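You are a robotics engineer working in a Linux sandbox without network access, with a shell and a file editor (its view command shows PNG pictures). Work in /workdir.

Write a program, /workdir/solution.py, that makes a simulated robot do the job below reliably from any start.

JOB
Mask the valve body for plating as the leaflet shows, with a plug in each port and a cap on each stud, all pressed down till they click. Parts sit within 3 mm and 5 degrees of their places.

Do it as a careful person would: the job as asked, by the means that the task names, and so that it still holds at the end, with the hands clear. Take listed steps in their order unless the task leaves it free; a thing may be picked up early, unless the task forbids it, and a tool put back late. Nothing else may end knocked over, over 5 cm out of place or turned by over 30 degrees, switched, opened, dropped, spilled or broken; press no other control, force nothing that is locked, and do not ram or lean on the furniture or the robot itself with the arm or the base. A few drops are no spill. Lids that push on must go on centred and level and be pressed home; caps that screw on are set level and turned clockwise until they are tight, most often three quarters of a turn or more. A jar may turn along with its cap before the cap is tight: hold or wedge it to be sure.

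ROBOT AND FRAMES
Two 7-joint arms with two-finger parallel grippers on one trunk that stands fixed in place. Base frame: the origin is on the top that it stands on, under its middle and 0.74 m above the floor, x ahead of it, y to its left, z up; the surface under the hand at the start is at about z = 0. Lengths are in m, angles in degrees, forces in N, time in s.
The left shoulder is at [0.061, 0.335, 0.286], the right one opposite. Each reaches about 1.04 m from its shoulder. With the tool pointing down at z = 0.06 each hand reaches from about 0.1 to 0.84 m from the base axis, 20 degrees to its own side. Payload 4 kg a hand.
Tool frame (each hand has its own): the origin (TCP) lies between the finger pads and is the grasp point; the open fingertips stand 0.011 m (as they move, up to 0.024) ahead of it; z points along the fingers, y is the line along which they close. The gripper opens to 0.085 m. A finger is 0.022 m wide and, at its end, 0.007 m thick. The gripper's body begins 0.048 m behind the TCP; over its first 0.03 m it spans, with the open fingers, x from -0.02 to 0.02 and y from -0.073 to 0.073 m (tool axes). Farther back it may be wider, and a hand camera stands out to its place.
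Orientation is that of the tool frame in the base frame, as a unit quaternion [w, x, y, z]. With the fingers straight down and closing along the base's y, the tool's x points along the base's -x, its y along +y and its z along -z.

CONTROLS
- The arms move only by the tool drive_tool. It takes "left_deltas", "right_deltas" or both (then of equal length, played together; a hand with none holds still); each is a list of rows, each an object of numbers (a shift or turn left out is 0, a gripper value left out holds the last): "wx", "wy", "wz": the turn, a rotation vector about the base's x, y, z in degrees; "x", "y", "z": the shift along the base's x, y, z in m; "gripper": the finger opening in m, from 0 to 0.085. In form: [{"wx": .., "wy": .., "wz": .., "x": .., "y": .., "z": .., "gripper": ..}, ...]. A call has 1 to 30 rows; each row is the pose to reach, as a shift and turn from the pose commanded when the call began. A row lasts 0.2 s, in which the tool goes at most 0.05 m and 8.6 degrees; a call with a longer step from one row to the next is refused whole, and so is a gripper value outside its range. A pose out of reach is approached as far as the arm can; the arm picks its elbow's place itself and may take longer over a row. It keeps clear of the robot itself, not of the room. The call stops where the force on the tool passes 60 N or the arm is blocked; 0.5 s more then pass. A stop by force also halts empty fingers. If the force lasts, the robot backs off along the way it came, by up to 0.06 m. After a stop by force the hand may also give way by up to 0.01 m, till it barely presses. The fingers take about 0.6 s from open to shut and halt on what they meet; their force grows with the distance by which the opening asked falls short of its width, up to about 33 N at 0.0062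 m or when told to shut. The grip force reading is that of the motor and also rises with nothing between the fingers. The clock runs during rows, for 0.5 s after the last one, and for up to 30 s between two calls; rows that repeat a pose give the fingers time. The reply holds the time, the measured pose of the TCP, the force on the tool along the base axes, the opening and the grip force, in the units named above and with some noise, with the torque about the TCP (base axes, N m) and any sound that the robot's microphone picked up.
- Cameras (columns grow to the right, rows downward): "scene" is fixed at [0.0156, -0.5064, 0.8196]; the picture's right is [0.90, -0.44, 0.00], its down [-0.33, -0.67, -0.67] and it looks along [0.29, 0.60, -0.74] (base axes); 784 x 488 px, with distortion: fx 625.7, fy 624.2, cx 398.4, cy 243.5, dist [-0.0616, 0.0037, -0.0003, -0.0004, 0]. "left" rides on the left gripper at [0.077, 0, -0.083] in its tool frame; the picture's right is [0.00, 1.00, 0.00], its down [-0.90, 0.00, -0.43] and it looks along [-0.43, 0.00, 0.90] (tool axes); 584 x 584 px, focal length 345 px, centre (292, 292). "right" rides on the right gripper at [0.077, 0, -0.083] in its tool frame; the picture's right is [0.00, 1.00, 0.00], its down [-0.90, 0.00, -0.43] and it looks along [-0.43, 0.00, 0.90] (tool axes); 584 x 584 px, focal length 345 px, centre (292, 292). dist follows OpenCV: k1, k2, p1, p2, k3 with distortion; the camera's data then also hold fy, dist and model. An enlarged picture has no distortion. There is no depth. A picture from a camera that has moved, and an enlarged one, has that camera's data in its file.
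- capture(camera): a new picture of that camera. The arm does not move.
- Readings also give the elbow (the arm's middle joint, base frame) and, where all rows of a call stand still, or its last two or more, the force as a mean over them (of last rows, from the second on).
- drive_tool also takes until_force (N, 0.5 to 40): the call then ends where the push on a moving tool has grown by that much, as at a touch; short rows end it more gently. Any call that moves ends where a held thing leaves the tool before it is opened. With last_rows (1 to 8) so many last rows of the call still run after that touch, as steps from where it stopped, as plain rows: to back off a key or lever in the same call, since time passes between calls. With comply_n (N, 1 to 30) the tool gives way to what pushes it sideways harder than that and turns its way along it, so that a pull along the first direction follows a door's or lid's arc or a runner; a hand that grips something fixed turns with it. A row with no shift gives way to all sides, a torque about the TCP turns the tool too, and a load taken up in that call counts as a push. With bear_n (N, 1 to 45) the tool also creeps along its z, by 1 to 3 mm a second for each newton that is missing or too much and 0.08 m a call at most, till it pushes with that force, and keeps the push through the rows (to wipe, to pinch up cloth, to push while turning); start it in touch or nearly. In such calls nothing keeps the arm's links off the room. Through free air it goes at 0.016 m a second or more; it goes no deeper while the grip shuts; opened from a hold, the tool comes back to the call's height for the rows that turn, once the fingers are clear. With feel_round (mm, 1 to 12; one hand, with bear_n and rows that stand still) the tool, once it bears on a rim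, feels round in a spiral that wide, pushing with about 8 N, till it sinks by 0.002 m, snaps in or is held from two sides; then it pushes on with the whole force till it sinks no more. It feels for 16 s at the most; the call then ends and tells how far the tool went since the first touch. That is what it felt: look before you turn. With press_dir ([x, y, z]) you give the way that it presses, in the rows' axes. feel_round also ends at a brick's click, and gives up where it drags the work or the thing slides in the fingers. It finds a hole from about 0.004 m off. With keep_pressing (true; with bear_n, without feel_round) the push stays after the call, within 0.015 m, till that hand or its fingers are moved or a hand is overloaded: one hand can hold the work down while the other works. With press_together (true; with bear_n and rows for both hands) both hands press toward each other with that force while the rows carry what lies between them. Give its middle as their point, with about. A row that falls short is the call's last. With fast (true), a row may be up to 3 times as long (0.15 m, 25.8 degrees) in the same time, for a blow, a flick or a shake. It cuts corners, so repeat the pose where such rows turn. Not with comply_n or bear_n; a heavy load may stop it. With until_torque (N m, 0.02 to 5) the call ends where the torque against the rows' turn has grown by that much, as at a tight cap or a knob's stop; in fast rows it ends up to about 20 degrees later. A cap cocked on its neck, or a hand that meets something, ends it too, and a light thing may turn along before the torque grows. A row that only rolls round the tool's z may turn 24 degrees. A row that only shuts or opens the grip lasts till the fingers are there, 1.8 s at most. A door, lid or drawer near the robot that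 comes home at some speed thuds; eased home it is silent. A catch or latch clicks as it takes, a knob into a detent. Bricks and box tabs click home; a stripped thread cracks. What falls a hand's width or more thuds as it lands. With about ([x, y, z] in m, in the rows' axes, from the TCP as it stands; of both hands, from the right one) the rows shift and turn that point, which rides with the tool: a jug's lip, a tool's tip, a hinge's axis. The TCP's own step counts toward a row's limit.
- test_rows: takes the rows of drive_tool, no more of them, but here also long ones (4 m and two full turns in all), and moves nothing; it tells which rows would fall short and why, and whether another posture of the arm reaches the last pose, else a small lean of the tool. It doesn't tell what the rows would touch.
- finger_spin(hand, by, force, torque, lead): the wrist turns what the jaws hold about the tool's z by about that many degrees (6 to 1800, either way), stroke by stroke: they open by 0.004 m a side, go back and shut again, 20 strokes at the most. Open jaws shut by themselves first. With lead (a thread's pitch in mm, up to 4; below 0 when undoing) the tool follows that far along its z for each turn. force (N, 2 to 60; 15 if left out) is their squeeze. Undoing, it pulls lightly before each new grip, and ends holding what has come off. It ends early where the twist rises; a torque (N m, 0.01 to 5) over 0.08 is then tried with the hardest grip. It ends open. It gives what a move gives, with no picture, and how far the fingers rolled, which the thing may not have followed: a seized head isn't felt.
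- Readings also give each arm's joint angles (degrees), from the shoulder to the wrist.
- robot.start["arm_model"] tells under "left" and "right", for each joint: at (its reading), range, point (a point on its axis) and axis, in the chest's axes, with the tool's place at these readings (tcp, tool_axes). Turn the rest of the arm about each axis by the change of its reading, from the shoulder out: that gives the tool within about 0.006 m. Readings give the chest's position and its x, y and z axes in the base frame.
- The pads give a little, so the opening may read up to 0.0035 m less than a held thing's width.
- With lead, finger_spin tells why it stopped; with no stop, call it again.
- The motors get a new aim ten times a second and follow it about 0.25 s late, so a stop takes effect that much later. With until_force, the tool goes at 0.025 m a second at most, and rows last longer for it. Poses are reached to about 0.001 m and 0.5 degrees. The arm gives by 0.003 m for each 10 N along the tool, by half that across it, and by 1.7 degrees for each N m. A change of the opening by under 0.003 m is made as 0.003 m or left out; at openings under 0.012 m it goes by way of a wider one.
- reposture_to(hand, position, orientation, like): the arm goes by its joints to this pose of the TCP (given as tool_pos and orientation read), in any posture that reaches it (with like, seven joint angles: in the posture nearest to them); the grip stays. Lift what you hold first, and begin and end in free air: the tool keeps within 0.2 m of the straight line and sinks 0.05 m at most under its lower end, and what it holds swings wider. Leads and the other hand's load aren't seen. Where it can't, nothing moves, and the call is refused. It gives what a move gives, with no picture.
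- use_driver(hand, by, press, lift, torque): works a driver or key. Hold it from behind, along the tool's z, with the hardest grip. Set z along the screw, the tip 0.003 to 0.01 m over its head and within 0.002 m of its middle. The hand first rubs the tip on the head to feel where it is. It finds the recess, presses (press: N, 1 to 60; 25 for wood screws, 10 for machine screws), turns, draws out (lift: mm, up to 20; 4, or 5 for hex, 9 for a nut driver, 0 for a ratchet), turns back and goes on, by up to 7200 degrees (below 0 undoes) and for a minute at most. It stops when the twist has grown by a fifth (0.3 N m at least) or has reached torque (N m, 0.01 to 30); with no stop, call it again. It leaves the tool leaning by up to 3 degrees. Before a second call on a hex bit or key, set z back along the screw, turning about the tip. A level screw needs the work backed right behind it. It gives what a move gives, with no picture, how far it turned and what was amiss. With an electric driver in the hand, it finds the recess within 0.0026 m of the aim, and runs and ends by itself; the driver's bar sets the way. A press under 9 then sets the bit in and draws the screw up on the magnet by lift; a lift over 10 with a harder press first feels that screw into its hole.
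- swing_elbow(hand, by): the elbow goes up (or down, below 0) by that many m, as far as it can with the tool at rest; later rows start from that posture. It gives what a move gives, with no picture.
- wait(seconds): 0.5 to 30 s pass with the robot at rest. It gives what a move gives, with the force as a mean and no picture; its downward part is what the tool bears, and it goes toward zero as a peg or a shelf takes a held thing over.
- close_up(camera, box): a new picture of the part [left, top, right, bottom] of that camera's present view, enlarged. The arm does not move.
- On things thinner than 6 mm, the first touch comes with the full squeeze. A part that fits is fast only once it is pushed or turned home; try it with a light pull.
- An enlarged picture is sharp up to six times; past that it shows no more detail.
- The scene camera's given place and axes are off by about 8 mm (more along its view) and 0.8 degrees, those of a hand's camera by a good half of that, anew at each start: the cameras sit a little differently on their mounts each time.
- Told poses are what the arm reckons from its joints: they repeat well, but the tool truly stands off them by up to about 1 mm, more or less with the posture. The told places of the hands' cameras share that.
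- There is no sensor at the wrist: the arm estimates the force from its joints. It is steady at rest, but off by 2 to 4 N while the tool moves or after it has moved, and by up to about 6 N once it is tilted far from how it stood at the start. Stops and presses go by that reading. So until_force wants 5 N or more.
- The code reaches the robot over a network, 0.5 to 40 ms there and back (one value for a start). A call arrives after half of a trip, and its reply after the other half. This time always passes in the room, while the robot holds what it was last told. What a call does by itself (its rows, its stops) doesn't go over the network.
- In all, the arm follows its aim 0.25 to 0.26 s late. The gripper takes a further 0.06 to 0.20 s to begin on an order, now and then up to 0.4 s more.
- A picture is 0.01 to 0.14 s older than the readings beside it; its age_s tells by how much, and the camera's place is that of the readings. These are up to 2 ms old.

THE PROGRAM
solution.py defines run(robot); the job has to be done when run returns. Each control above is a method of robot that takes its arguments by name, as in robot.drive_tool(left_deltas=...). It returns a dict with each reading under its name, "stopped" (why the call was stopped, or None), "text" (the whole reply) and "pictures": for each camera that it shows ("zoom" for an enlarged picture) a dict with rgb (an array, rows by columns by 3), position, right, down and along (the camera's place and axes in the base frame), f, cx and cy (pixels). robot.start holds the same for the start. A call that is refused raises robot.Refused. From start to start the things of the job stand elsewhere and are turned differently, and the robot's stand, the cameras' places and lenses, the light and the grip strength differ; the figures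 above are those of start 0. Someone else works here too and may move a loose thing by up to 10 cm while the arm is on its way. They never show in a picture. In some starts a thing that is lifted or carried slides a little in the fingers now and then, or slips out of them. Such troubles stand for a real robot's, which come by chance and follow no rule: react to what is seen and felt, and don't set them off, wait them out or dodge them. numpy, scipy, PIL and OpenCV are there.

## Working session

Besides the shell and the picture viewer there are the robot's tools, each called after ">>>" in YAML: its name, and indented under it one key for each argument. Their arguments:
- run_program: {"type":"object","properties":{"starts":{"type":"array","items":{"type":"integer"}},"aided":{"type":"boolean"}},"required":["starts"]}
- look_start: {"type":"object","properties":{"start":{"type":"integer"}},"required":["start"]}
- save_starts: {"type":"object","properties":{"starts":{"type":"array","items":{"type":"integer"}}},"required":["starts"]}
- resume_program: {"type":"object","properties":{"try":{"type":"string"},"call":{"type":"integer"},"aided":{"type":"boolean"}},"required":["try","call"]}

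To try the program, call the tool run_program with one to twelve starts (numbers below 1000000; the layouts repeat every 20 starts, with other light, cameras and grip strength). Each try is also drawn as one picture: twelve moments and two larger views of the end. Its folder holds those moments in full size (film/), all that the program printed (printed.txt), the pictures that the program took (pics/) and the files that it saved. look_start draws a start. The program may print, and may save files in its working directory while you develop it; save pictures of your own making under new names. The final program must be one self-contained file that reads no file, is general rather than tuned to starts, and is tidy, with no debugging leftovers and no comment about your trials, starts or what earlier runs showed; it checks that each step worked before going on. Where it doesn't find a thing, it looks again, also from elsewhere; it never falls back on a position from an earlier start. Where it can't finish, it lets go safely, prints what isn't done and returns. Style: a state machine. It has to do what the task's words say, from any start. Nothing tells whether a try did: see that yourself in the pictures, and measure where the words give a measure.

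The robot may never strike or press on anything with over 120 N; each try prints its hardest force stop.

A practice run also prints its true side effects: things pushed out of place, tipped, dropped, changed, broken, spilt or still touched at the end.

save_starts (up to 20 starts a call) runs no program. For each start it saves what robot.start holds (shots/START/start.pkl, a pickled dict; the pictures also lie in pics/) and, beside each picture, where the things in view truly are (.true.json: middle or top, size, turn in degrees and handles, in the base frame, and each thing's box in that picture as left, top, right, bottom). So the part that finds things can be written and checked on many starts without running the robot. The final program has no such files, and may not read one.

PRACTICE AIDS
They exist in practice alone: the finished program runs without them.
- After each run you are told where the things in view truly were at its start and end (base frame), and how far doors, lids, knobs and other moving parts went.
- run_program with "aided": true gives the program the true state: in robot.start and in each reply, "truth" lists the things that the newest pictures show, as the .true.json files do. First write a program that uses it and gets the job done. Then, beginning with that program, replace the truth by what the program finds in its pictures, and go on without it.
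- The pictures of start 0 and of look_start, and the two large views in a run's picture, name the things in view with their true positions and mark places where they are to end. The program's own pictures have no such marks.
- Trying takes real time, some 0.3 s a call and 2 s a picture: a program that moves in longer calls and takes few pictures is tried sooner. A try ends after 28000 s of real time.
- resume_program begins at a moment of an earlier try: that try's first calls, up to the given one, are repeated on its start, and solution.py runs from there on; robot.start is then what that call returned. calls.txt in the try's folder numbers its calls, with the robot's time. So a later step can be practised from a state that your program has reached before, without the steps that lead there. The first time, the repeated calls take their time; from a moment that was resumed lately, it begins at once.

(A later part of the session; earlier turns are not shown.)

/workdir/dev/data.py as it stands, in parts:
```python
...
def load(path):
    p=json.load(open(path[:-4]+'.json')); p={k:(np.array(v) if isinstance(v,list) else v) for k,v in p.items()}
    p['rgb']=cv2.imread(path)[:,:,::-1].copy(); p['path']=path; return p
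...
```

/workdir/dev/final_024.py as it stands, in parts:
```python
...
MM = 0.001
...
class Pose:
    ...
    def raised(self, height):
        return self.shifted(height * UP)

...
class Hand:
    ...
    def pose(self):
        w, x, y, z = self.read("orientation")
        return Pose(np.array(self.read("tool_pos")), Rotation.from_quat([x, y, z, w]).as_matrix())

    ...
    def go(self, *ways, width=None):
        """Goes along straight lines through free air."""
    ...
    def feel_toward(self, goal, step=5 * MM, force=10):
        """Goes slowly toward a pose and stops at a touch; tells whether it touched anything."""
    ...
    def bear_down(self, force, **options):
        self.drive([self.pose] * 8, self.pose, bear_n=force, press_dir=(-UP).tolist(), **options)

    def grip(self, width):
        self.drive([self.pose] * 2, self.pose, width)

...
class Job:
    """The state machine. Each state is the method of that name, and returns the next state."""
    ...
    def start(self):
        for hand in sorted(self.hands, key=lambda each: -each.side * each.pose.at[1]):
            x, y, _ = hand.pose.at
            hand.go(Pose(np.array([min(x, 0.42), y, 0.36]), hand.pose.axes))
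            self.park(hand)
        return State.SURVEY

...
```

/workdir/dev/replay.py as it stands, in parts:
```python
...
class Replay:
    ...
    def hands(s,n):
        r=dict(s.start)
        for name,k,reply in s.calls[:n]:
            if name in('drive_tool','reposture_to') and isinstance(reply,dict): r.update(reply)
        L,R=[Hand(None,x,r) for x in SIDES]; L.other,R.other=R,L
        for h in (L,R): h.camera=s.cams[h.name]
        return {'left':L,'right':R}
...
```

View /tmp/m215.png

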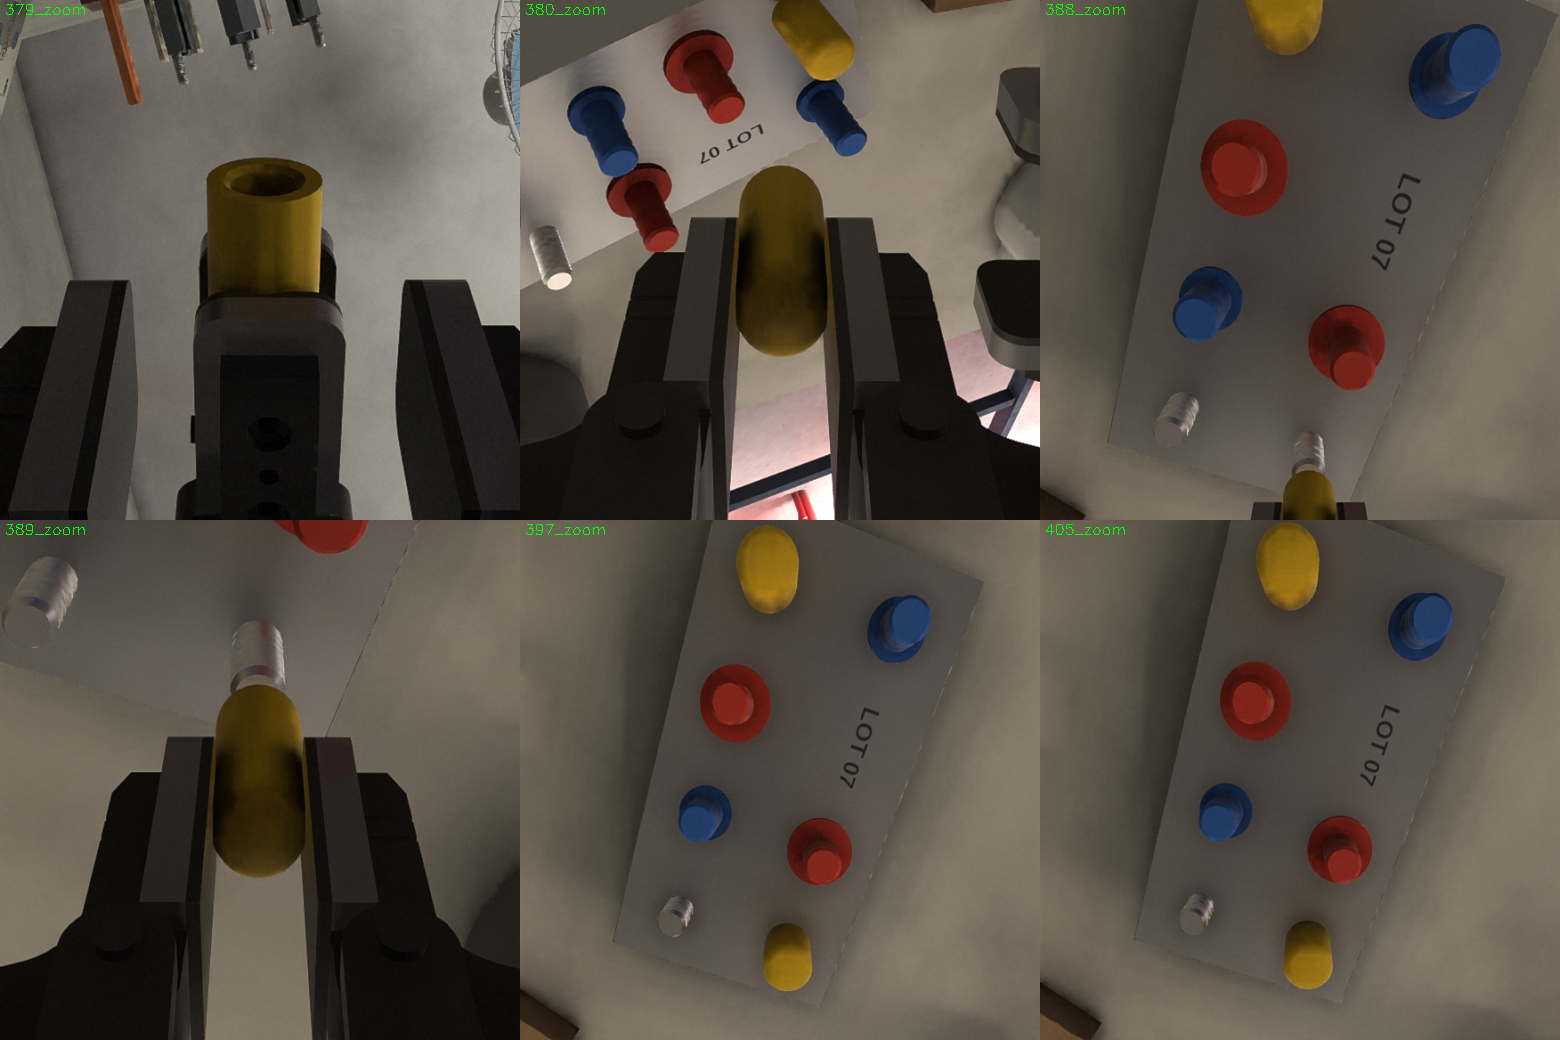

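```bash
cd /workdir && cat > solution.py <<'E'
def run(robot):
    print("\n".join(l for l in robot.start["text"].splitlines() if not l.startswith(("chest", "left_joint", "right_joint", "left_elbow", "right_elbow"))))
E
```

```text
(no output)
```

>>> resume_program:
  try: "025_start215"
  call: 346

```text
start 215: the program ran to its end; ended at 624 s after 0 calls; force stops 0; side effects: mk block is still touched; mk cap1 is still touched; picture: runs/026_start215/film.png
truly, at the start (base frame, m): valve body middle [0.204, -0.072, 0.032], turned 110.0 degrees; large masking plug middle [0.345, -0.09, 0.01], turned -146.0 degrees; large masking plug middle [0.407, -0.185, 0.01], turned -105.0 degrees; small masking plug middle [0.327, -0.145, 0.008], turned 149.0 degrees; small masking plug middle [0.296, 0.187, 0.008], turned -65.0 degrees; masking cap middle [0.15, -0.219, 0.009], turned 115.0 degrees; masking cap middle [0.348, 0.01, 0.009], turned 30.0 degrees; masking cap middle [0.387, 0.045, 0.009], turned -163.0 degrees; thumb nut middle [0.367, 0.306, 0.026], turned -90.0 degrees; masking leaflet middle [0.577, -0.038, 0.133], turned -81.0 degrees; plug holder middle [0.295, 0.1, 0.011], turned -90.0 degrees; thumb nut middle [0.305, 0.306, 0.026], turned -90.0 degrees; rod cap middle [0.367, 0.362, 0.028], turned -90.0 degrees; cap board middle [0.28, -0.22, 0.012], turned -90.0 degrees; thumb nut middle [0.243, 0.306, 0.026], turned -90.0 degrees; contact disc middle [0.305, 0.362, 0.022], turned -90.0 degrees
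truly, at the end (base frame, m): valve body middle [0.204, -0.072, 0.032], turned 110.0 degrees; large masking plug middle [0.178, -0.062, 0.049], turned -98.0 degrees; small masking plug middle [0.218, -0.048, 0.049], turned -8.0 degrees; masking cap middle [0.166, -0.028, 0.056], turned -135.0 degrees; masking cap middle [0.387, 0.045, 0.009], turned -163.0 degrees; plug holder middle [0.295, 0.1, 0.011], turned -90.0 degrees; cap board middle [0.28, -0.22, 0.012], turned -90.0 degrees; thumb nut middle [0.243, 0.306, 0.026], turned -90.0 degrees; thumb nut middle [0.305, 0.306, 0.026], turned -90.0 degrees; orange plug middle [0.29, -0.483, 0.007], turned 90.0 degrees; black plug middle [0.21, -0.433, 0.007], turned 90.0 degrees; thumb nut middle [0.367, 0.306, 0.026], turned -90.0 degrees; spacer middle [0.243, 0.362, 0.026], turned -90.0 degrees; masking leaflet middle [0.577, -0.038, 0.133], turned -81.0 degrees; contact disc middle [0.305, 0.362, 0.022], turned -90.0 degrees; red plug middle [0.37, -0.453, 0.007], turned 90.0 degrees
t: 624.0
left_tool_pos: [0.1651, -0.0278, 0.0665]
left_orientation: [0.003, 0.902, -0.431, 0.007]
left_force: [-1.1, -0.8, 0.8]
left_mean force: [0.87, 0.67, 10.91]
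left_torque: [-0.3, -0.22, 0.13]
left_gripper_width: 0.0168
left_grasp_force: 30.6
right_tool_pos: [0.1801, -0.6301, 0.3404]
right_orientation: [0.0, 0.828, -0.561, 0.0]
right_force: [1.4, -0.7, 0.7]
right_mean force: [1.33, -0.64, 0.76]
right_torque: [0.12, 0.2, 0.08]
right_gripper_width: 0.0314
right_grasp_force: 0.1
left joints allow a turn about the tool's z of: [260.0, -200.0]
the left tool went since the first touch: [-0.0007, 0.0007, -0.0362]
stopped in row 8 (left hand): it sank and bears again, or is held from two sides; the commanded pose is now the measured one
```

```bash
cd /workdir && cat > /tmp/feel.py <<'E'
import glob,pickle,re,numpy as np
for d in sorted(glob.glob('runs/019_*')+glob.glob('runs/022_*')+glob.glob('runs/017_*')):
    try: st,calls=pickle.load(open(d+'/calls.pkl','rb'))
    except Exception as e: continue
    for i,(n,k,r) in enumerate(calls):
        if k.get('feel_round'):
            h=[a for a in k if a.endswith('_deltas')][0].split('_')[0]
            def s(j):
                r=calls[j][2]
                heard=[l for l in r['text'].splitlines() if l.startswith('heard')]
                return 'z%.1f F%.0f%s'%(r[h+'_tool_pos'][2]*1e3,r[h+'_force'][2],' '+heard[0][7:] if heard else '')
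            went=re.search(r'first touch: (.*)',r['text'])
            print(d[5:],i+1,'%.1fs'%(r['t']-calls[i-1][2]['t']),'|',s(i-1),'|',s(i),'|',s(i+1),'|',went and went.group(1),(r['stopped'] or '')[30:60])
E
python3 /tmp/feel.py
```

```text
017_start60 281 6.6s | z102.5 F1 | z82.6 F-0 snap | z75.4 F28 | [0.0003, 0.0001, -0.0011] it sank and bears again, or is
017_start60 349 3.5s | z103.0 F0 | z80.1 F-1 snap | z74.7 F28 | [-0.0001, -0.0003, -0.0226] it sank and bears again, or is
017_start60 423 5.7s | z107.8 F1 | z86.8 F2 snap | z86.7 F32 | [-0.0006, -0.0015, -0.021]  it sank and bears again, or i
017_start61 323 2.9s | z101.4 F1 | z81.0 F-0 snap | z79.3 F31 | [-0.0006, 0.0006, -0.0204] it sank and bears again, or is
017_start61 380 5.2s | z103.1 F0 | z80.7 F2 snap | z79.4 F31 | [0.0005, -0.0006, -0.0218]  it sank and bears again, or i
017_start61 496 3.4s | z102.8 F2 | z82.2 F1 snap | z80.8 F30 | [-0.0003, -0.0008, -0.0204]  it sank and bears again, or i
017_start62 351 8.4s | z102.2 F0 | z66.3 F1 snap | z66.2 F32 | [-0.0008, -0.0009, -0.0359]  it sank and bears again, or i
017_start62 426 8.8s | z100.8 F-1 | z79.9 F-2 snap | z68.5 F25 | [0.0002, 0.0001, -0.0019] it sank and bears again, or is
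017_start63 343 9.8s | z102.4 F2 | z66.5 F3 snap | z66.5 F2 | [-0.0006, -0.0004, -0.036]  it sank and bears again, or i
017_start63 421 7.4s | z102.6 F1 | z66.2 F2 snap | z66.1 F30 | [0.0004, 0.0001, -0.0363]  it sank and bears again, or i
017_start63 509 10.6s | z103.0 F-0 | z66.2 F0 snap | z66.1 F32 | [-0.0003, 0.0004, -0.0178] it sank and bears again, or is
017_start64 302 5.0s | z102.6 F2 | z66.3 F1 snap | z66.2 F32 | [-0.0001, -0.0013, -0.036] it sank and bears again, or is
017_start64 348 5.1s | z103.6 F3 | z67.2 F0 snap | z66.1 F33 | [-0.0005, 0.0012, -0.0365]  it sank and bears again, or i
017_start65 351 6.5s | z102.1 F4 | z66.6 F3 snap | z66.5 F33 | [0.0, -0.0004, -0.0354]  it sank and bears again, or i
017_start66 326 8.1s | z100.0 F3 | z66.9 F1 snap | z66.5 F31 | [0.0007, 0.0004, -0.0329]  it sank and bears again, or i
017_start66 379 8.7s | z105.2 F3 | z84.6 F2 snap | z77.5 F27 | [-0.0002, 0.0003, -0.0016]  it sank and bears again, or i
017_start72 317 5.1s | z101.5 F-0 | z66.4 F2 snap | z66.3 F33 | [-0.0002, 0.0004, -0.035] it sank and bears again, or is
017_start72 369 5.0s | z102.4 F2 | z66.2 F0 snap | z66.1 F31 | [-0.0004, -0.0003, -0.0358] it sank and bears again, or is
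017_start73 324 5.4s | z105.9 F-0 | z69.0 F1 snap | z66.7 F32 | [-0.0019, -0.0003, -0.0367]  it sank and bears again, or i
017_start73 370 6.5s | z102.1 F-2 | z66.0 F-1 snap | z65.9 F29 | [-0.0007, -0.0002, -0.0356] it sank and bears again, or is
017_start75 346 6.7s | z102.8 F2 | z66.0 F1 snap | z65.9 F32 | [-0.0001, 0.0, -0.0368] it sank and bears again, or is
017_start76 323 8.0s | z109.3 F-0 | z87.3 F3 snap | z87.2 F31 | [-0.0013, 0.0027, -0.0213] it sank and bears again, or is
017_start77 332 5.3s | z104.1 F1 | z66.4 F1 snap | z66.3 F32 | [-0.0006, 0.0, -0.0375] it sank and bears again, or is
017_start77 455 13.1s | z104.5 F2 | z66.3 F1 snap | z66.2 F32 | [0.0006, 0.0005, -0.0379] it sank and bears again, or is
019_start67 333 4.6s | z103.1 F3 | z66.5 F0 snap | z66.4 F32 | [0.0002, 0.0005, -0.0365] it sank and bears again, or is
019_start68 315 5.1s | z103.5 F0 | z66.0 F1 snap | z66.0 F32 | [0.0001, 0.0003, -0.037]  it sank and bears again, or i
019_start68 464 5.7s | z104.8 F1 | z66.3 F3 snap | z66.2 F34 | [-0.0003, -0.0004, -0.0383]  it sank and bears again, or i
019_start69 364 3.7s | z101.7 F0 | z81.4 F-0 snap | z74.3 F26 | [0.0, 0.0002, -0.001] it sank and bears again, or is
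019_start69 445 8.6s | z103.5 F2 | z69.6 F1 snap | z66.2 F31 | [-0.0001, -0.0001, -0.0338]  it sank and bears again, or i
019_start70 305 5.0s | z104.2 F1 | z66.6 F1 snap | z66.5 F32 | [0.0003, -0.0001, -0.0372]  it sank and bears again, or i
019_start70 359 7.1s | z102.0 F0 | z66.2 F2 snap | z66.2 F33 | [0.0001, -0.0005, -0.0355]  it sank and bears again, or i
019_start71 333 4.7s | z104.4 F2 | z66.4 F5 snap | z66.3 F34 | [0.0, -0.0004, -0.0378]  it sank and bears again, or i
019_start71 492 6.9s | z103.9 F2 | z66.3 F4 snap | z66.3 F30 | [0.0006, 0.0007, -0.0374]  it sank and bears again, or i
019_start71 562 5.7s | z105.4 F1 | z84.6 F0 snap | z72.6 F23 | [0.0006, 0.0002, -0.0013] it sank and bears again, or is
019_start74 337 3.3s | z104.3 F2 | z83.0 F-0 snap | z82.9 F31 | [0.0003, -0.0005, -0.0209]  it sank and bears again, or i
019_start78 459 7.0s | z106.6 F-1 | z67.0 F2 snap | z67.0 F31 | [0.0007, 0.0001, -0.0396]  it sank and bears again, or i
019_start78 529 5.9s | z103.1 F2 | z66.4 F2 snap | z66.3 F30 | [0.0002, 0.0007, -0.0363] it sank and bears again, or is
019_start79 355 5.2s | z102.5 F3 | z81.7 F3 snap | z81.6 F32 | [0.0002, -0.0003, -0.0208]  it sank and bears again, or i
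019_start79 403 16.2s | z103.2 F1 | z80.8 F-0 snap | z78.7 F30 | [0.0008, 0.0001, -0.0223] it sank and bears again, or is
019_start79 451 9.4s | z103.4 F2 | z83.0 F2 snap | z82.8 F31 | [0.0001, -0.0007, -0.0012]  it sank and bears again, or i
019_start93 326 5.4s | z102.3 F2 | z67.5 F2 snap | z66.8 F32 | [0.0003, -0.0009, -0.0347]  it sank and bears again, or i
019_start93 373 3.7s | z101.9 F-1 | z81.3 F-1 snap | z71.8 F24 | [0.0, -0.0002, -0.0012] it sank and bears again, or is
019_start95 341 12.5s | z103.2 F2 | z69.5 F2 snap | z68.7 F32 | [-0.0002, -0.0004, -0.0336] it sank and bears again, or is
019_start96 320 6.9s | z103.7 F1 | z82.5 F1 snap | z81.5 F31 | [-0.0004, 0.0012, -0.0211] it sank and bears again, or is
019_start96 369 10.0s | z108.7 F2 | z88.1 F3 snap | z88.0 F33 | [-0.001, -0.0009, -0.0012]  it sank and bears again, or i
019_start97 422 5.9s | z105.8 F1 | z66.3 F1 snap | z66.2 F32 | [-0.0004, -0.0002, -0.0395] it sank and bears again, or is
019_start97 475 6.2s | z106.1 F2 | z66.2 F2 snap | z66.2 F32 | [-0.0004, -0.0006, -0.0395] it sank and bears again, or is
019_start97 526 10.7s | z101.4 F0 | z66.6 F1 snap | z66.5 F32 | [0.0009, -0.0002, -0.0158] it sank and bears again, or is
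022_start137 370 7.1s | z104.6 F1 | z67.6 F2 snap | z67.4 F31 | [0.0008, 0.0004, -0.0368] it sank and bears again, or is
022_start137 476 6.2s | z102.5 F-0 | z79.8 F-2 snap | z72.5 F27 | [-0.0002, 0.0002, -0.0044] it sank and bears again, or is
022_start157 456 10.0s | z102.8 F1 | z66.8 F0 snap | z66.7 F33 | [0.0003, 0.0003, -0.0359] it sank and bears again, or is
022_start177 327 8.6s | z101.1 F-1 | z80.5 F1 snap | z80.0 F32 | [0.0003, 0.0002, -0.0011] it sank and bears again, or is
022_start177 381 3.8s | z101.8 F-0 | z81.1 F1 snap | z79.0 F30 | [-0.0011, 0.0007, -0.0204] it sank and bears again, or is
022_start197 351 6.1s | z102.4 F0 | z66.2 F-1 snap | z66.2 F32 | [-0.0003, -0.0002, -0.036] it sank and bears again, or is
```

>>> resume_program:
  try: "025_start215"
  call: 354

```text
start 215: the program ran to its end; ended at 636 s after 0 calls; force stops 0; side effects: mk cap1 is still touched; picture: runs/027_start215/film.png
truly, at the start (base frame, m): valve body middle [0.204, -0.072, 0.032], turned 110.0 degrees; large masking plug middle [0.345, -0.09, 0.01], turned -146.0 degrees; large masking plug middle [0.407, -0.185, 0.01], turned -105.0 degrees; small masking plug middle [0.327, -0.145, 0.008], turned 149.0 degrees; small masking plug middle [0.296, 0.187, 0.008], turned -65.0 degrees; masking cap middle [0.15, -0.219, 0.009], turned 115.0 degrees; masking cap middle [0.348, 0.01, 0.009], turned 30.0 degrees; masking cap middle [0.387, 0.045, 0.009], turned -163.0 degrees; thumb nut middle [0.367, 0.306, 0.026], turned -90.0 degrees; masking leaflet middle [0.577, -0.038, 0.133], turned -81.0 degrees; plug holder middle [0.295, 0.1, 0.011], turned -90.0 degrees; thumb nut middle [0.305, 0.306, 0.026], turned -90.0 degrees; rod cap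 middle [0.367, 0.362, 0.028], turned -90.0 degrees; cap board middle [0.28, -0.22, 0.012], turned -90.0 degrees; thumb nut middle [0.243, 0.306, 0.026], turned -90.0 degrees; contact disc middle [0.305, 0.362, 0.022], turned -90.0 degrees
truly, at the end (base frame, m): valve body middle [0.204, -0.072, 0.032], turned 110.0 degrees; large masking plug middle [0.178, -0.062, 0.049], turned -98.0 degrees; large masking plug middle [0.23, -0.081, 0.049], turned 99.0 degrees; small masking plug middle [0.203, -0.13, 0.049], turned 7.0 degrees; small masking plug middle [0.218, -0.048, 0.049], turned -8.0 degrees; masking cap middle [0.243, -0.115, 0.056], turned -126.0 degrees; masking cap middle [0.166, -0.028, 0.057], turned -135.0 degrees; plug holder middle [0.295, 0.1, 0.011], turned -90.0 degrees; cap board middle [0.28, -0.22, 0.012], turned -90.0 degrees; orange plug middle [0.29, -0.483, 0.007], turned 90.0 degrees; black plug middle [0.21, -0.433, 0.007], turned 90.0 degrees; masking leaflet middle [0.577, -0.038, 0.133], turned -81.0 degrees; red plug middle [0.37, -0.453, 0.007], turned 90.0 degrees; parts board middle [0.305, 0.39, 0.013], turned -90.0 degrees
t: 635.9
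left_tool_pos: [0.1657, -0.0283, 0.0953]
left_orientation: [-0.001, 0.902, -0.432, 0.0]
left_force: [0.4, -1.6, 1.4]
left_torque: [0.03, 0.14, 0.05]
left_gripper_width: 0.0
left_grasp_force: 24.0
right_tool_pos: [0.1803, -0.6301, 0.3404]
right_orientation: [0.0, 0.828, -0.561, 0.0]
right_force: [1.4, -0.6, 0.8]
right_torque: [0.1, 0.22, 0.07]
right_gripper_width: 0.0314
right_grasp_force: 0.1
left joints allow a turn about the tool's z of: [260.0, -200.0]
stopped in row 17 (left hand): the force on the tool changed by as much as was asked; the commanded pose now lies on the row's line, as far along as the tool got
```

>>> resume_program:
  try: "025_start215"
  call: 355

```text
start 215: the program ran to its end; ended at 638 s after 0 calls; force stops 0; side effects: mk cap1 is still touched; picture: runs/028_start215/film.png
truly, at the start (base frame, m): valve body middle [0.204, -0.072, 0.032], turned 110.0 degrees; large masking plug middle [0.345, -0.09, 0.01], turned -146.0 degrees; large masking plug middle [0.407, -0.185, 0.01], turned -105.0 degrees; small masking plug middle [0.327, -0.145, 0.008], turned 149.0 degrees; small masking plug middle [0.296, 0.187, 0.008], turned -65.0 degrees; masking cap middle [0.15, -0.219, 0.009], turned 115.0 degrees; masking cap middle [0.348, 0.01, 0.009], turned 30.0 degrees; masking cap middle [0.387, 0.045, 0.009], turned -163.0 degrees; thumb nut middle [0.367, 0.306, 0.026], turned -90.0 degrees; masking leaflet middle [0.577, -0.038, 0.133], turned -81.0 degrees; plug holder middle [0.295, 0.1, 0.011], turned -90.0 degrees; thumb nut middle [0.305, 0.306, 0.026], turned -90.0 degrees; rod cap middle [0.367, 0.362, 0.028], turned -90.0 degrees; cap board middle [0.28, -0.22, 0.012], turned -90.0 degrees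; thumb nut middle [0.243, 0.306, 0.026], turned -90.0 degrees; contact disc middle [0.305, 0.362, 0.022], turned -90.0 degrees
truly, at the end (base frame, m): valve body middle [0.204, -0.072, 0.032], turned 110.0 degrees; large masking plug middle [0.178, -0.062, 0.049], turned -98.0 degrees; large masking plug middle [0.23, -0.081, 0.049], turned 99.0 degrees; small masking plug middle [0.203, -0.13, 0.049], turned 7.0 degrees; small masking plug middle [0.218, -0.048, 0.049], turned -8.0 degrees; masking cap middle [0.243, -0.115, 0.056], turned -126.0 degrees; masking cap middle [0.166, -0.028, 0.057], turned -135.0 degrees; plug holder middle [0.295, 0.1, 0.011], turned -90.0 degrees; cap board middle [0.28, -0.22, 0.012], turned -90.0 degrees; thumb nut middle [0.243, 0.306, 0.026], turned -90.0 degrees; orange plug middle [0.29, -0.483, 0.007], turned 90.0 degrees; black plug middle [0.21, -0.433, 0.007], turned 90.0 degrees; masking leaflet middle [0.577, -0.038, 0.133], turned -81.0 degrees; red plug middle [0.37, -0.453, 0.007], turned 90.0 degrees; parts board middle [0.305, 0.39, 0.013], turned -90.0 degrees
t: 638.0
left_tool_pos: [0.1657, -0.0285, 0.0951]
left_orientation: [-0.001, 0.902, -0.432, 0.0]
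left_force: [-2.0, 7.8, 40.6]
left_mean force: [-1.63, 6.57, 34.23]
left_torque: [0.28, 0.25, 0.06]
left_gripper_width: 0.0
left_grasp_force: 20.8
right_tool_pos: [0.18, -0.6301, 0.3404]
right_orientation: [0.0, 0.828, -0.561, 0.0]
right_force: [1.4, -0.7, 0.8]
right_mean force: [1.41, -0.62, 0.8]
right_torque: [0.12, 0.21, 0.08]
right_gripper_width: 0.0314
right_grasp_force: 0.1
left joints allow a turn about the tool's z of: [260.0, -200.0]
```

```bash
cd /workdir; for r in 010_start0 013_start11 014_start10 014_start16; do echo == $r; grep -n -B14 -A12 "== TAMP" runs/$r/log.txt | grep -v -E "fit_|covered|search" | cut -c1-230 | head -44; done
```

```text
== 010_start0
549-   #371 drive l t660 [ 149.2 -131.2  110.8] F [-0.9, -0.5, -0.2] w13.6    q 
550-   #372 drive l t662 [ 149.  -131.4  105.9] F [0.2, 1.5, 0.1] w13.6 {'until_force': 8} stopped in row 8 (left hand): the force on the tool changed by as much as was asked; the commanded pose now lies on the row's line, as far 
551-   #373 drive l t672 [ 147.7 -132.6   94.1] F [-1.7, 1.5, 0.2] w16.8 {'bear_n': 20, 'feel_round': 4} stopped in row 8 (left hand): it sank and bears again, or is held from two sides; the commanded pose is now the measured one 
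552-   #374 drive l t674 [ 148.2 -132.4   91.1] F [-2.4, 7.6, 17.9] w16.8 {'bear_n': 20}   q 
553-   #375 drive l t676 [ 148.2 -132.2   91. ] F [-1.6, 0.9, -0.4] w26.0    q 
554-   #376 drive l t678 [ 145.3 -131.9  201.1] F [-4.1, 0.4, -0.5] w26.0    q 
555-== CHECK site 4 left call 376 real 887
556-   #377 close_up left
563:== TAMP site 4 left call 377 real 888
564-   #378 repos l t679 [ 150.1 -131.8  213.2] F [-1.3, 1.1, -0.6] w26.0    q [  79   26    0   90    0   63 -148]
565-   #379 drive l t680 [ 149.1 -132.1  123.6] F [0.3, -0.8, 1.3] w0.0    q 
566-   #380 drive l t684 [ 149.7 -131.6   95.3] F [-0.3, 0.3, 2.0] w0.0 {'until_force': 8} stopped in row 19 (left hand): the force on the tool changed by as much as was asked; the commanded pose now lies on the row's line, as far
567-   #381 drive l t686 [ 149.9 -132.    95.1] F [-2.4, 12.4, 40.6] w0.0 {'bear_n': 40}   q 
568-   #382 drive l t688 [ 149.8 -131.8  190.4] F [-2.9, -0.4, -2.3] w0.0    q 
569-== CHECK site 4 left call 382 real 903
570-   #383 close_up left
== 013_start11
484-== ALIGN site 1 left call 301 real 839
485-   #302 repos l t622 [303.5 -30.6 209.8] F [-0.4, 2.1, 0.3] w9.9    q [ 42  17  -2 109 -22  46  22]
486-   #303 repos l t625 [303.1 -42.2 217.6] F [-1.0, 0.9, -0.3] w9.9    q [56 23  0 94  0 62 53]
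487-** INJECT drop at [303.1 -42.2 217.6] yaw -111.4
488-   #304 drive l t626 [303.1 -42.2 217.6] F [-1.2, 0.9, -0.4] w18.3   ['heard: thud'] q 
489-   #305 drive l t627 [303.1 -42.2 217.6] F [-1.2, 0.9, -0.3] w0.0    q 
490-!! SETBACK align injected: the held thing left the tool
491-== RECOVER site 1 left call 305 real 851
492-   #306 drive l t628 [302.5 -41.9 287.8] F [0.3, -0.9, -0.6] w0.0    q 
493-== CHECK site 1 left call 306 real 853
494-   #307 close_up left
498:== TAMP site 1 left call 307 real 854
499-   #308 repos l t630 [302.4 -41.5 213.2] F [0.0, 1.0, 0.0] w0.0    q [57 23  0 95  0 61 52]
500-   #309 drive l t631 [303.  -40.8 123.3] F [-0.5, 0.9, 2.0] w0.0    q 
501-   #310 drive l t636 [302.7 -41.7  94.7] F [0.4, -0.6, 1.8] w0.0 {'until_force': 8} stopped in row 19 (left hand): the force on the tool changed by as much as   q 
502-   #311 drive l t638 [302.8 -42.1  93.3] F [-5.6, 9.5, 39.8] w0.0 {'bear_n': 40}  ['heard: snap'] q 
503-   #312 drive l t639 [302.5 -41.9 190.5] F [0.7, -0.6, 1.0] w0.0    q 
504-== CHECK site 1 left call 312 real 866
505-   #313 close_up left
509-== CHOOSE site 2 left call 313 real 867
510-== SURVEY site 2 left call 313 real 867
== 014_start10
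317-   #196 drive r t410 [207.1  71.  215.1] F [-3.2, 2.3, -2.3] w0.0    q 
318-!! SETBACK align injected: the held thing left the tool
319-== RECOVER site 1 right call 196 real 500
320-   #198 drive r t411 [207.5  72.2 285. ] F [1.7, 1.0, -0.7] w0.0    q 
321-== CHECK site 1 right call 198 real 501
322-   #199 close_up right
324-   #200 repos r t415 [174.8  -8.3 303.1] F [-0.4, -0.2, -1.2] w0.0    q [ 62  -2  -7 111   0  59   1]
325-   #201 capture right
327-   #202 close_up right
331:== TAMP site 1 right call 202 real 509
332-   #203 repos r t421 [191.7  31.  257.3] F [-1.3, 0.2, -2.8] w0.0    q [ 70   9   1 106   0  58 -77]
333-   #204 repos r t425 [208.7  70.3 213.2] F [-2.3, 1.4, -1.0] w0.0    q [  70   21    1   98    0   60 -156]
334-   #205 drive r t427 [208.2  70.  121.4] F [-0.3, -0.6, -2.7] w0.0    q 
335-   #206 drive r t429 [208.3  71.2 107. ] F [-0.9, 0.6, -0.5] w0.0 {'until_force': 8} stopped in row 11 (right hand): the force on the tool changed by as much as  q 
336-   #207 drive r t432 [208.8  74.3 106.6] F [-4.5, -5.3, 39.8] w0.0 {'bear_n': 40}   q 
337-   #209 drive r t433 [208.1  69.5 189.3] F [0.6, 0.8, -0.4] w0.0    q 
338-   #210 repos r t437 [264.4 -45.8 250.3] F [0.7, 1.1, -1.1] w0.0    q [ 51   9  -3 107   0  63 -81]
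339-   #211 repos r t442 [ 319.9 -159.8  310.4] F [-0.5, 1.4, -2.3] w0.0    q [ 34   1   1 105   0  73   0]
340-   #212 repos r t445 [ 249.6 -395.   324.8] F [-0.3, -0.2, -2.7] w0.0    q [-19 -15   0 115   0  79   2]
341-   #213 repos r t448 [ 179.6 -630.8  339.9] F [-0.2, 1.0, -2.4] w0.0    q [-58   1  10  98   0  79   1]
342-   #214 repos l t450 [250.  394.9 324.8] F [0.7, 1.0, 0.5] w36.7    q [-19 -15   0 115   0  79   1]
343-   #215 repos l t453 [320.  159.8 309.5] F [-0.8, 0.8, 1.0] w36.7    q [ 27   1  -6 104   0  73   0]
== 014_start16
172-!! SETBACK align the valve body can't be made out
173-== RECOVER site 0 left call 104 real 279
174-   #106 drive l t236 [293.9  -6.1 280.3] F [-1.4, 0.5, -0.6] w9.9    q 
175-== PUT_DOWN site 0 left call 106 real 281
176-   #107 repos l t239 [275.5  12.2 287.6] F [-1.0, -1.3, -0.2] w9.9    q [  57    8    2  100    0   66 -112]
177-** INJECT drop at [275.5  12.2 287.6] yaw 57.6
178-   #108 drive l t240 [275.7  12.2 287.7] F [-1.0, -1.1, 0.2] w17.7   ['heard: thud'] q 
179-   #109 drive l t242 [275.7  12.2 287.6] F [-1.0, -1.5, 0.1] w0.0    q 
180-!! SETBACK put_down injected: the held thing left the tool
181-== RECOVER site 0 left call 109 real 288
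182-== CHECK site 0 left call 109 real 288
183-   #110 close_up left
186:== TAMP site 0 left call 110 real 288
187-   #111 repos l t245 [295.1  -7.6 213.3] F [-1.2, -1.0, 0.5] w0.0    q [  55   19    0  101    0   59 -169]
188-   #112 drive l t247 [295.4  -6.4 123.1] F [-2.8, 0.6, 0.8] w0.0    q 
189-   #113 drive l t251 [295.2  -7.   88.7] F [-0.9, -1.2, 1.5] w0.0 {'until_force': 8}   q 
190-   #114 drive l t253 [296.5  -7.8  83. ] F [-4.8, 8.4, 39.1] w0.0 {'bear_n': 40}   q 
191-   #116 drive l t254 [295.3  -7.3 192.9] F [-1.5, 0.8, 0.1] w0.0    q 
192-   #117 repos l t257 [257.3 205.6 241.9] F [-1.7, -0.7, -0.2] w0.0    q [  33   -5    1  124    0   60 -131]
193-   #118 repos l t261 [218.6 417.5 290.8] F [-1.6, -1.7, -0.3] w0.0    q [-28 -16   0 123   0  73 -54]
194-   #119 repos l t265 [179.8 629.5 339.9] F [-1.1, -2.7, 0.1] w0.0    q [-56   1  12  98   0  79   0]
195-   #120 repos r t267 [ 218.  -421.9  297.4] F [-3.5, -0.3, 0.2] w37.2    q [-29 -16   1 121   0  74  28]
196-   #121 repos r t270 [ 257.  -214.6  255.3] F [-2.9, -0.5, 1.7] w37.2    q [ 28  -7  -1 123   0  64  33]
197-   #122 repos r t273 [295.4  -7.2 213.3] F [-2.0, -0.2, 0.5] w37.2    q [ 52  18  -1 103   0  58  75]
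198-   #123 drive r t274 [295.   -7.2 123.1] F [-3.8, 0.1, 1.2] w0.0    q 
--
281-   #184 repos l t389 [245.4 394.8 282.8] F [0.3, -0.2, -0.1] w37.2    q [-47   5   1 115 -18  87 -29]
282-   #185 repos l t391 [179.3 630.1 340.2] F [-0.9, -1.1, -0.7] w37.2    q [-56   1  12  98   0  79   1]
283-== ALIGN site 0 right call 185 real 464
284-   #186 repos r t395 [297.   -0.1 214.6] F [-2.5, 2.2, -3.4] w9.9    q [ 49  17  -1 103  -5  57  55]
285-** INJECT drop at [297.   -0.1 214.6] yaw 103.0
286-   #187 drive r t396 [297.   -0.1 214.6] F [-2.5, 2.1, -3.3] w17.7    q 
287-   #188 drive r t397 [297.   -0.1 214.5] F [-2.5, 2.2, -3.3] w0.0    q 
288-!! SETBACK align injected: the held thing left the tool
289-== RECOVER site 0 right call 188 real 472
290-   #190 drive r t399 [300.1  -6.2 284. ] F [-0.3, 1.9, -0.6] w0.0    q 
291-== CHECK site 0 right call 190 real 474
292-   #191 close_up right
295:== TAMP site 0 right call 191 real 475
296-   #192 repos r t401 [294.6  -8.4 212.7] F [-3.8, 2.0, -0.4] w0.0    q [ 53  17   0 103   0  58  75]
297-   #193 drive r t402 [294.3  -7.9 122.9] F [-1.5, 1.1, -0.4] w0.0    q 
298-   #194 drive r t406 [294.6  -7.7  89.6] F [-2.7, 2.6, 0.3] w0.0 {'until_force': 8}   q 
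299-   #195 drive r t408 [296.3  -7.   84.4] F [-5.0, -4.9, 39.1] w0.0 {'bear_n': 40}   q 
300-   #197 drive r t410 [293.8  -7.9 192.5] F [-3.5, 1.4, -2.7] w0.0    q 
```

```bash
cd /workdir
cat > /tmp/press.py <<'E'
import glob,pickle,re,numpy as np
for d in sorted(glob.glob('runs/019_*'))[:6]:
    st,calls=pickle.load(open(d+'/calls.pkl','rb'))
    for i,(n,k,r) in enumerate(calls):
        if k.get('bear_n') and not k.get('feel_round') and not calls[i-1][1].get('feel_round'):
            h=[a for a in k if a.endswith('_deltas')][0].split('_')[0]
            def s(j):
                r=calls[j][2]
                heard=[l for l in r['text'].splitlines() if l.startswith('heard')]
                return 'z%.1f F%.0f%s'%(r[h+'_tool_pos'][2]*1e3,r[h+'_force'][2],' '+heard[0][7:] if heard else '')
            print(d[5:],i+1,'w%.1f'%(r[h+'_gripper_width']*1e3),'|',s(i-2),'|',s(i-1),'|',s(i))
E
python3 /tmp/press.py
cat dev/final_024.py > solution.py; cat >> solution.py <<'E'

def run(robot):
    job = Job(robot); hand = job.hands[0]
    drive = hand.drive
    def spy(*a, **k):
        r = drive(*a, **k)
        print(np.round(np.array(r['left_tool_pos']) * 1e3, 1), r['left_force'], r.get('left_mean force'), 'w', r['left_gripper_width'], k, (r['stopped'] or '')[:60], [l for l in r['text'].splitlines() if l.startswith('heard')])
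        return r
    hand.drive = spy
    def caps():
        r = robot.capture(camera='left')
        print('   ', [t for t in r.get('truth', []) if 'masking cap' in str(t)])
    caps()
    seat = Pose(np.array([0.1658, -0.0284, 0.081]), hand.pose.axes)
    hand.go(seat.raised(0.04), width=0.026)
    hand.feel_toward(seat)
    hand.grip(0)
    hand.feel_toward(seat.raised(0.012), step=1 * MM, force=6)
    caps()
    hand.feel_toward(seat.raised(-0.006), step=1.5 * MM, force=8)
    hand.bear_down(32)
    hand.grip(0.026)
    hand.go(seat.raised(0.12))
    caps()
E
```

```text
019_start67 87 w12.0 | z97.4 F2 | z79.2 F1 | z72.7 F29 snap
019_start67 136 w12.0 | z96.8 F0 | z78.2 F2 | z72.8 F30 snap
019_start67 187 w12.0 | z96.6 F0 | z77.7 F2 | z72.3 F30 snap
019_start67 280 w11.6 | z97.0 F3 | z79.4 F2 | z73.1 F30 snap
019_start67 389 w16.8 | z110.5 F0 | z83.4 F-2 snap | z71.9 F25
019_start67 440 w16.8 | z108.5 F1 | z82.8 F2 | z70.2 F24 snap
019_start68 112 w12.0 | z97.3 F2 | z78.6 F0 | z70.3 F28 snap
019_start68 167 w11.5 | z96.0 F-1 | z77.9 F0 | z69.6 F29 snap
019_start68 214 w11.5 | z101.4 F1 | z82.3 F1 | z72.7 F28 snap
019_start68 265 w11.5 | z99.7 F1 | z80.9 F0 | z73.0 F28 snap
019_start68 385 w16.8 | z110.8 F-1 | z83.9 F0 | z69.2 F26 snap
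019_start69 90 w11.9 | z96.2 F-0 | z78.3 F0 | z72.8 F28 snap
019_start69 147 w11.9 | z94.9 F1 | z77.1 F-0 | z73.2 F31 snap
019_start69 223 w11.9 | z95.8 F-0 | z76.8 F-1 | z73.1 F30 snap
019_start69 270 w11.5 | z97.3 F0 | z79.7 F2 | z75.4 F30 snap
019_start69 506 w16.8 | z109.6 F-1 | z83.3 F0 | z73.0 F25 snap
019_start70 94 w11.6 | z96.5 F0 | z77.7 F1 | z70.9 F30 snap
019_start70 140 w11.6 | z96.4 F-1 | z78.3 F-0 | z69.5 F29 snap
019_start70 190 w11.6 | z99.7 F1 | z81.6 F2 | z71.6 F27 snap
019_start70 235 w11.6 | z98.1 F0 | z80.1 F1 | z71.5 F27 snap
019_start70 409 w16.8 | z110.3 F0 | z82.5 F-1 snap | z72.9 F24
019_start71 92 w12.0 | z96.4 F4 | z78.5 F3 | z72.7 F29 snap
019_start71 139 w11.6 | z96.2 F1 | z78.7 F1 | z71.0 F29 snap
019_start71 186 w11.6 | z97.8 F3 | z80.6 F2 | z73.7 F30 snap
019_start71 233 w11.6 | z97.4 F1 | z79.6 F4 | z75.0 F30 snap
019_start74 115 w11.5 | z96.3 F1 | z79.2 F1 | z77.8 F30 snap
019_start74 190 w12.0 | z96.9 F0 | z78.5 F1 | z77.1 F31 snap
019_start74 236 w12.0 | z97.3 F-1 | z79.8 F1 | z78.6 F31 snap
019_start74 287 w12.0 | z98.9 F-1 | z80.6 F1 | z79.3 F31 snap
019_start74 391 w16.8 | z109.6 F1 | z83.2 F2 | z81.8 F31 snap
019_start74 438 w16.8 | z110.0 F0 | z84.0 F1 | z82.6 F31 snap
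```

>>> resume_program:
  try: "025_start215"
  call: 357
  aided: true

```text
start 215: the program ran to its end; ended at 652 s after 11 calls; force stops 0; side effects: none; picture: runs/029_start215/film.png
truly, at the start (base frame, m): valve body middle [0.204, -0.072, 0.032], turned 110.0 degrees; large masking plug middle [0.345, -0.09, 0.01], turned -146.0 degrees; large masking plug middle [0.407, -0.185, 0.01], turned -105.0 degrees; small masking plug middle [0.327, -0.145, 0.008], turned 149.0 degrees; small masking plug middle [0.296, 0.187, 0.008], turned -65.0 degrees; masking cap middle [0.15, -0.219, 0.009], turned 115.0 degrees; masking cap middle [0.348, 0.01, 0.009], turned 30.0 degrees; masking cap middle [0.387, 0.045, 0.009], turned -163.0 degrees; thumb nut middle [0.367, 0.306, 0.026], turned -90.0 degrees; masking leaflet middle [0.577, -0.038, 0.133], turned -81.0 degrees; plug holder middle [0.295, 0.1, 0.011], turned -90.0 degrees; thumb nut middle [0.305, 0.306, 0.026], turned -90.0 degrees; rod cap middle [0.367, 0.362, 0.028], turned -90.0 degrees; cap board middle [0.28, -0.22, 0.012], turned -90.0 degrees; thumb nut middle [0.243, 0.306, 0.026], turned -90.0 degrees; contact disc middle [0.305, 0.362, 0.022], turned -90.0 degrees
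truly, at the end (base frame, m): valve body middle [0.204, -0.072, 0.032], turned 110.0 degrees; large masking plug middle [0.178, -0.062, 0.049], turned -98.0 degrees; large masking plug middle [0.23, -0.081, 0.049], turned 99.0 degrees; small masking plug middle [0.203, -0.13, 0.049], turned 7.0 degrees; small masking plug middle [0.218, -0.048, 0.049], turned -8.0 degrees; masking cap middle [0.243, -0.115, 0.056], turned -126.0 degrees; masking cap middle [0.166, -0.028, 0.057], turned -133.0 degrees; masking cap middle [0.387, 0.045, 0.009], turned -163.0 degrees; plug holder middle [0.295, 0.1, 0.011], turned -90.0 degrees; cap board middle [0.28, -0.22, 0.012], turned -90.0 degrees; thumb nut middle [0.243, 0.306, 0.026], turned -90.0 degrees; orange plug middle [0.29, -0.483, 0.007], turned 90.0 degrees; black plug middle [0.21, -0.433, 0.007], turned 90.0 degrees; masking leaflet middle [0.577, -0.038, 0.133], turned -81.0 degrees; red plug middle [0.37, -0.453, 0.007], turned 90.0 degrees; spacer middle [0.243, 0.362, 0.026], turned -90.0 degrees
    [{'name': 'masking cap', 'centre': [0.243, -0.115, 0.056], 'size': [0.017, 0.017, 0.028], 'yaw': -126.0, 'tilt': 0, 'foot_top_z': [0.042, 0.07]}, {'name': 'masking cap', 'centre': [0.166, -0.028, 0.057], 'size': [0.017, 0.017, 0.028], 'yaw': -135.0, 'tilt': 0, 'foot_top_z': [0.043, 0.071]}, {'name': 'masking cap', 'centre': [0.387, 0.045, 0.009], 'size': [0.017, 0.017, 0.028], 'yaw': -163.0, 'tilt': 90, 'foot_top_z': [0.0, 0.017]}]
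[165.7 -28.8 120.8] [-0.8, -0.2, -1.6] None w 0.0261 {}  []
[166.  -28.5  81.2] [-1.7, 1.0, -0.7] None w 0.0261 {'until_force': 10}  []
[165.9 -28.6  81.4] [-2.2, -0.1, -0.9] [-2.07, 0.38, -0.78] w 0.0168 {}  []
[165.8 -28.6  81.4] [-1.8, 0.4, -1.2] None w 0.0168 {'until_force': 6} stopped in row 4 (left hand): the force on the tool changed  []
    [{'name': 'masking cap', 'centre': [0.243, -0.115, 0.056], 'size': [0.017, 0.017, 0.028], 'yaw': -126.0, 'tilt': 0, 'foot_top_z': [0.042, 0.07]}, {'name': 'masking cap', 'centre': [0.166, -0.028, 0.057], 'size': [0.017, 0.017, 0.028], 'yaw': -135.0, 'tilt': 0, 'foot_top_z': [0.043, 0.071]}]
[165.8 -28.6  81.3] [-1.6, 0.5, -1.1] None w 0.0168 {'until_force': 8} stopped in row 4 (left hand): the force on the tool changed  []
[167.5 -30.3  67.1] [-1.0, 4.8, 24.6] [-2.18, 4.6, 19.97] w 0.0168 {'bear_n': 32, 'press_dir': [-0.0, -0.0, -1.0]}  []
[167.5 -30.3  67. ] [-0.5, 0.4, -1.1] [-0.64, 0.31, -0.81] w 0.0257 {}  []
[164.6 -26.7 190.2] [0.6, -0.7, -1.2] None w 0.0257 {}  []
    [{'name': 'masking cap', 'centre': [0.243, -0.115, 0.056], 'size': [0.017, 0.017, 0.028], 'yaw': -126.0, 'tilt': 0, 'foot_top_z': [0.042, 0.07]}, {'name': 'masking cap', 'centre': [0.166, -0.028, 0.057], 'size': [0.017, 0.017, 0.028], 'yaw': -133.0, 'tilt': 0, 'foot_top_z': [0.043, 0.071]}, {'name': 'masking cap', 'centre': [0.387, 0.045, 0.009], 'size': [0.017, 0.017, 0.028], 'yaw': -163.0, 'tilt': 90, 'foot_top_z': [0.0, 0.017]}]
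```

```bash
cd /workdir && cat dev/final_024.py > solution.py; cat >> solution.py <<'E'

def run(robot):
    job = Job(robot); hand = job.hands[0]
    drive = hand.drive
    def spy(*a, **k):
        r = drive(*a, **k)
        print(np.round(np.array(r['left_tool_pos']) * 1e3, 1), r['left_force'], r.get('left_mean force'), 'w', r['left_gripper_width'], k, (r['stopped'] or '')[:60], [l for l in r['text'].splitlines() if l.startswith('heard')])
        return r
    hand.drive = spy
    def caps():
        r = robot.capture(camera='left')
        print('   ', [(t['centre'], t['yaw'], t['tilt']) for t in r.get('truth', []) if t['name'] in ('masking cap', 'valve body')])
    seat = Pose(np.array([0.1658, -0.0284, 0.081]), hand.pose.axes)
    hand.go(seat.raised(0.04), width=0.026)
    hand.feel_toward(seat)
    hand.grip(0)
    start = hand.pose
    for k in range(1, 9):
        hand.drive([seat.raised(k * 1.5 * MM)] * 3, seat.raised((k - 1) * 1.5 * MM))
        if k % 2 == 0: caps()
    hand.feel_toward(seat.raised(-0.006), step=1.5 * MM, force=8)
    hand.bear_down(32)
    hand.grip(0.026)
    hand.go(seat.raised(0.12))
    caps()
E
```

```text
(no output)
```

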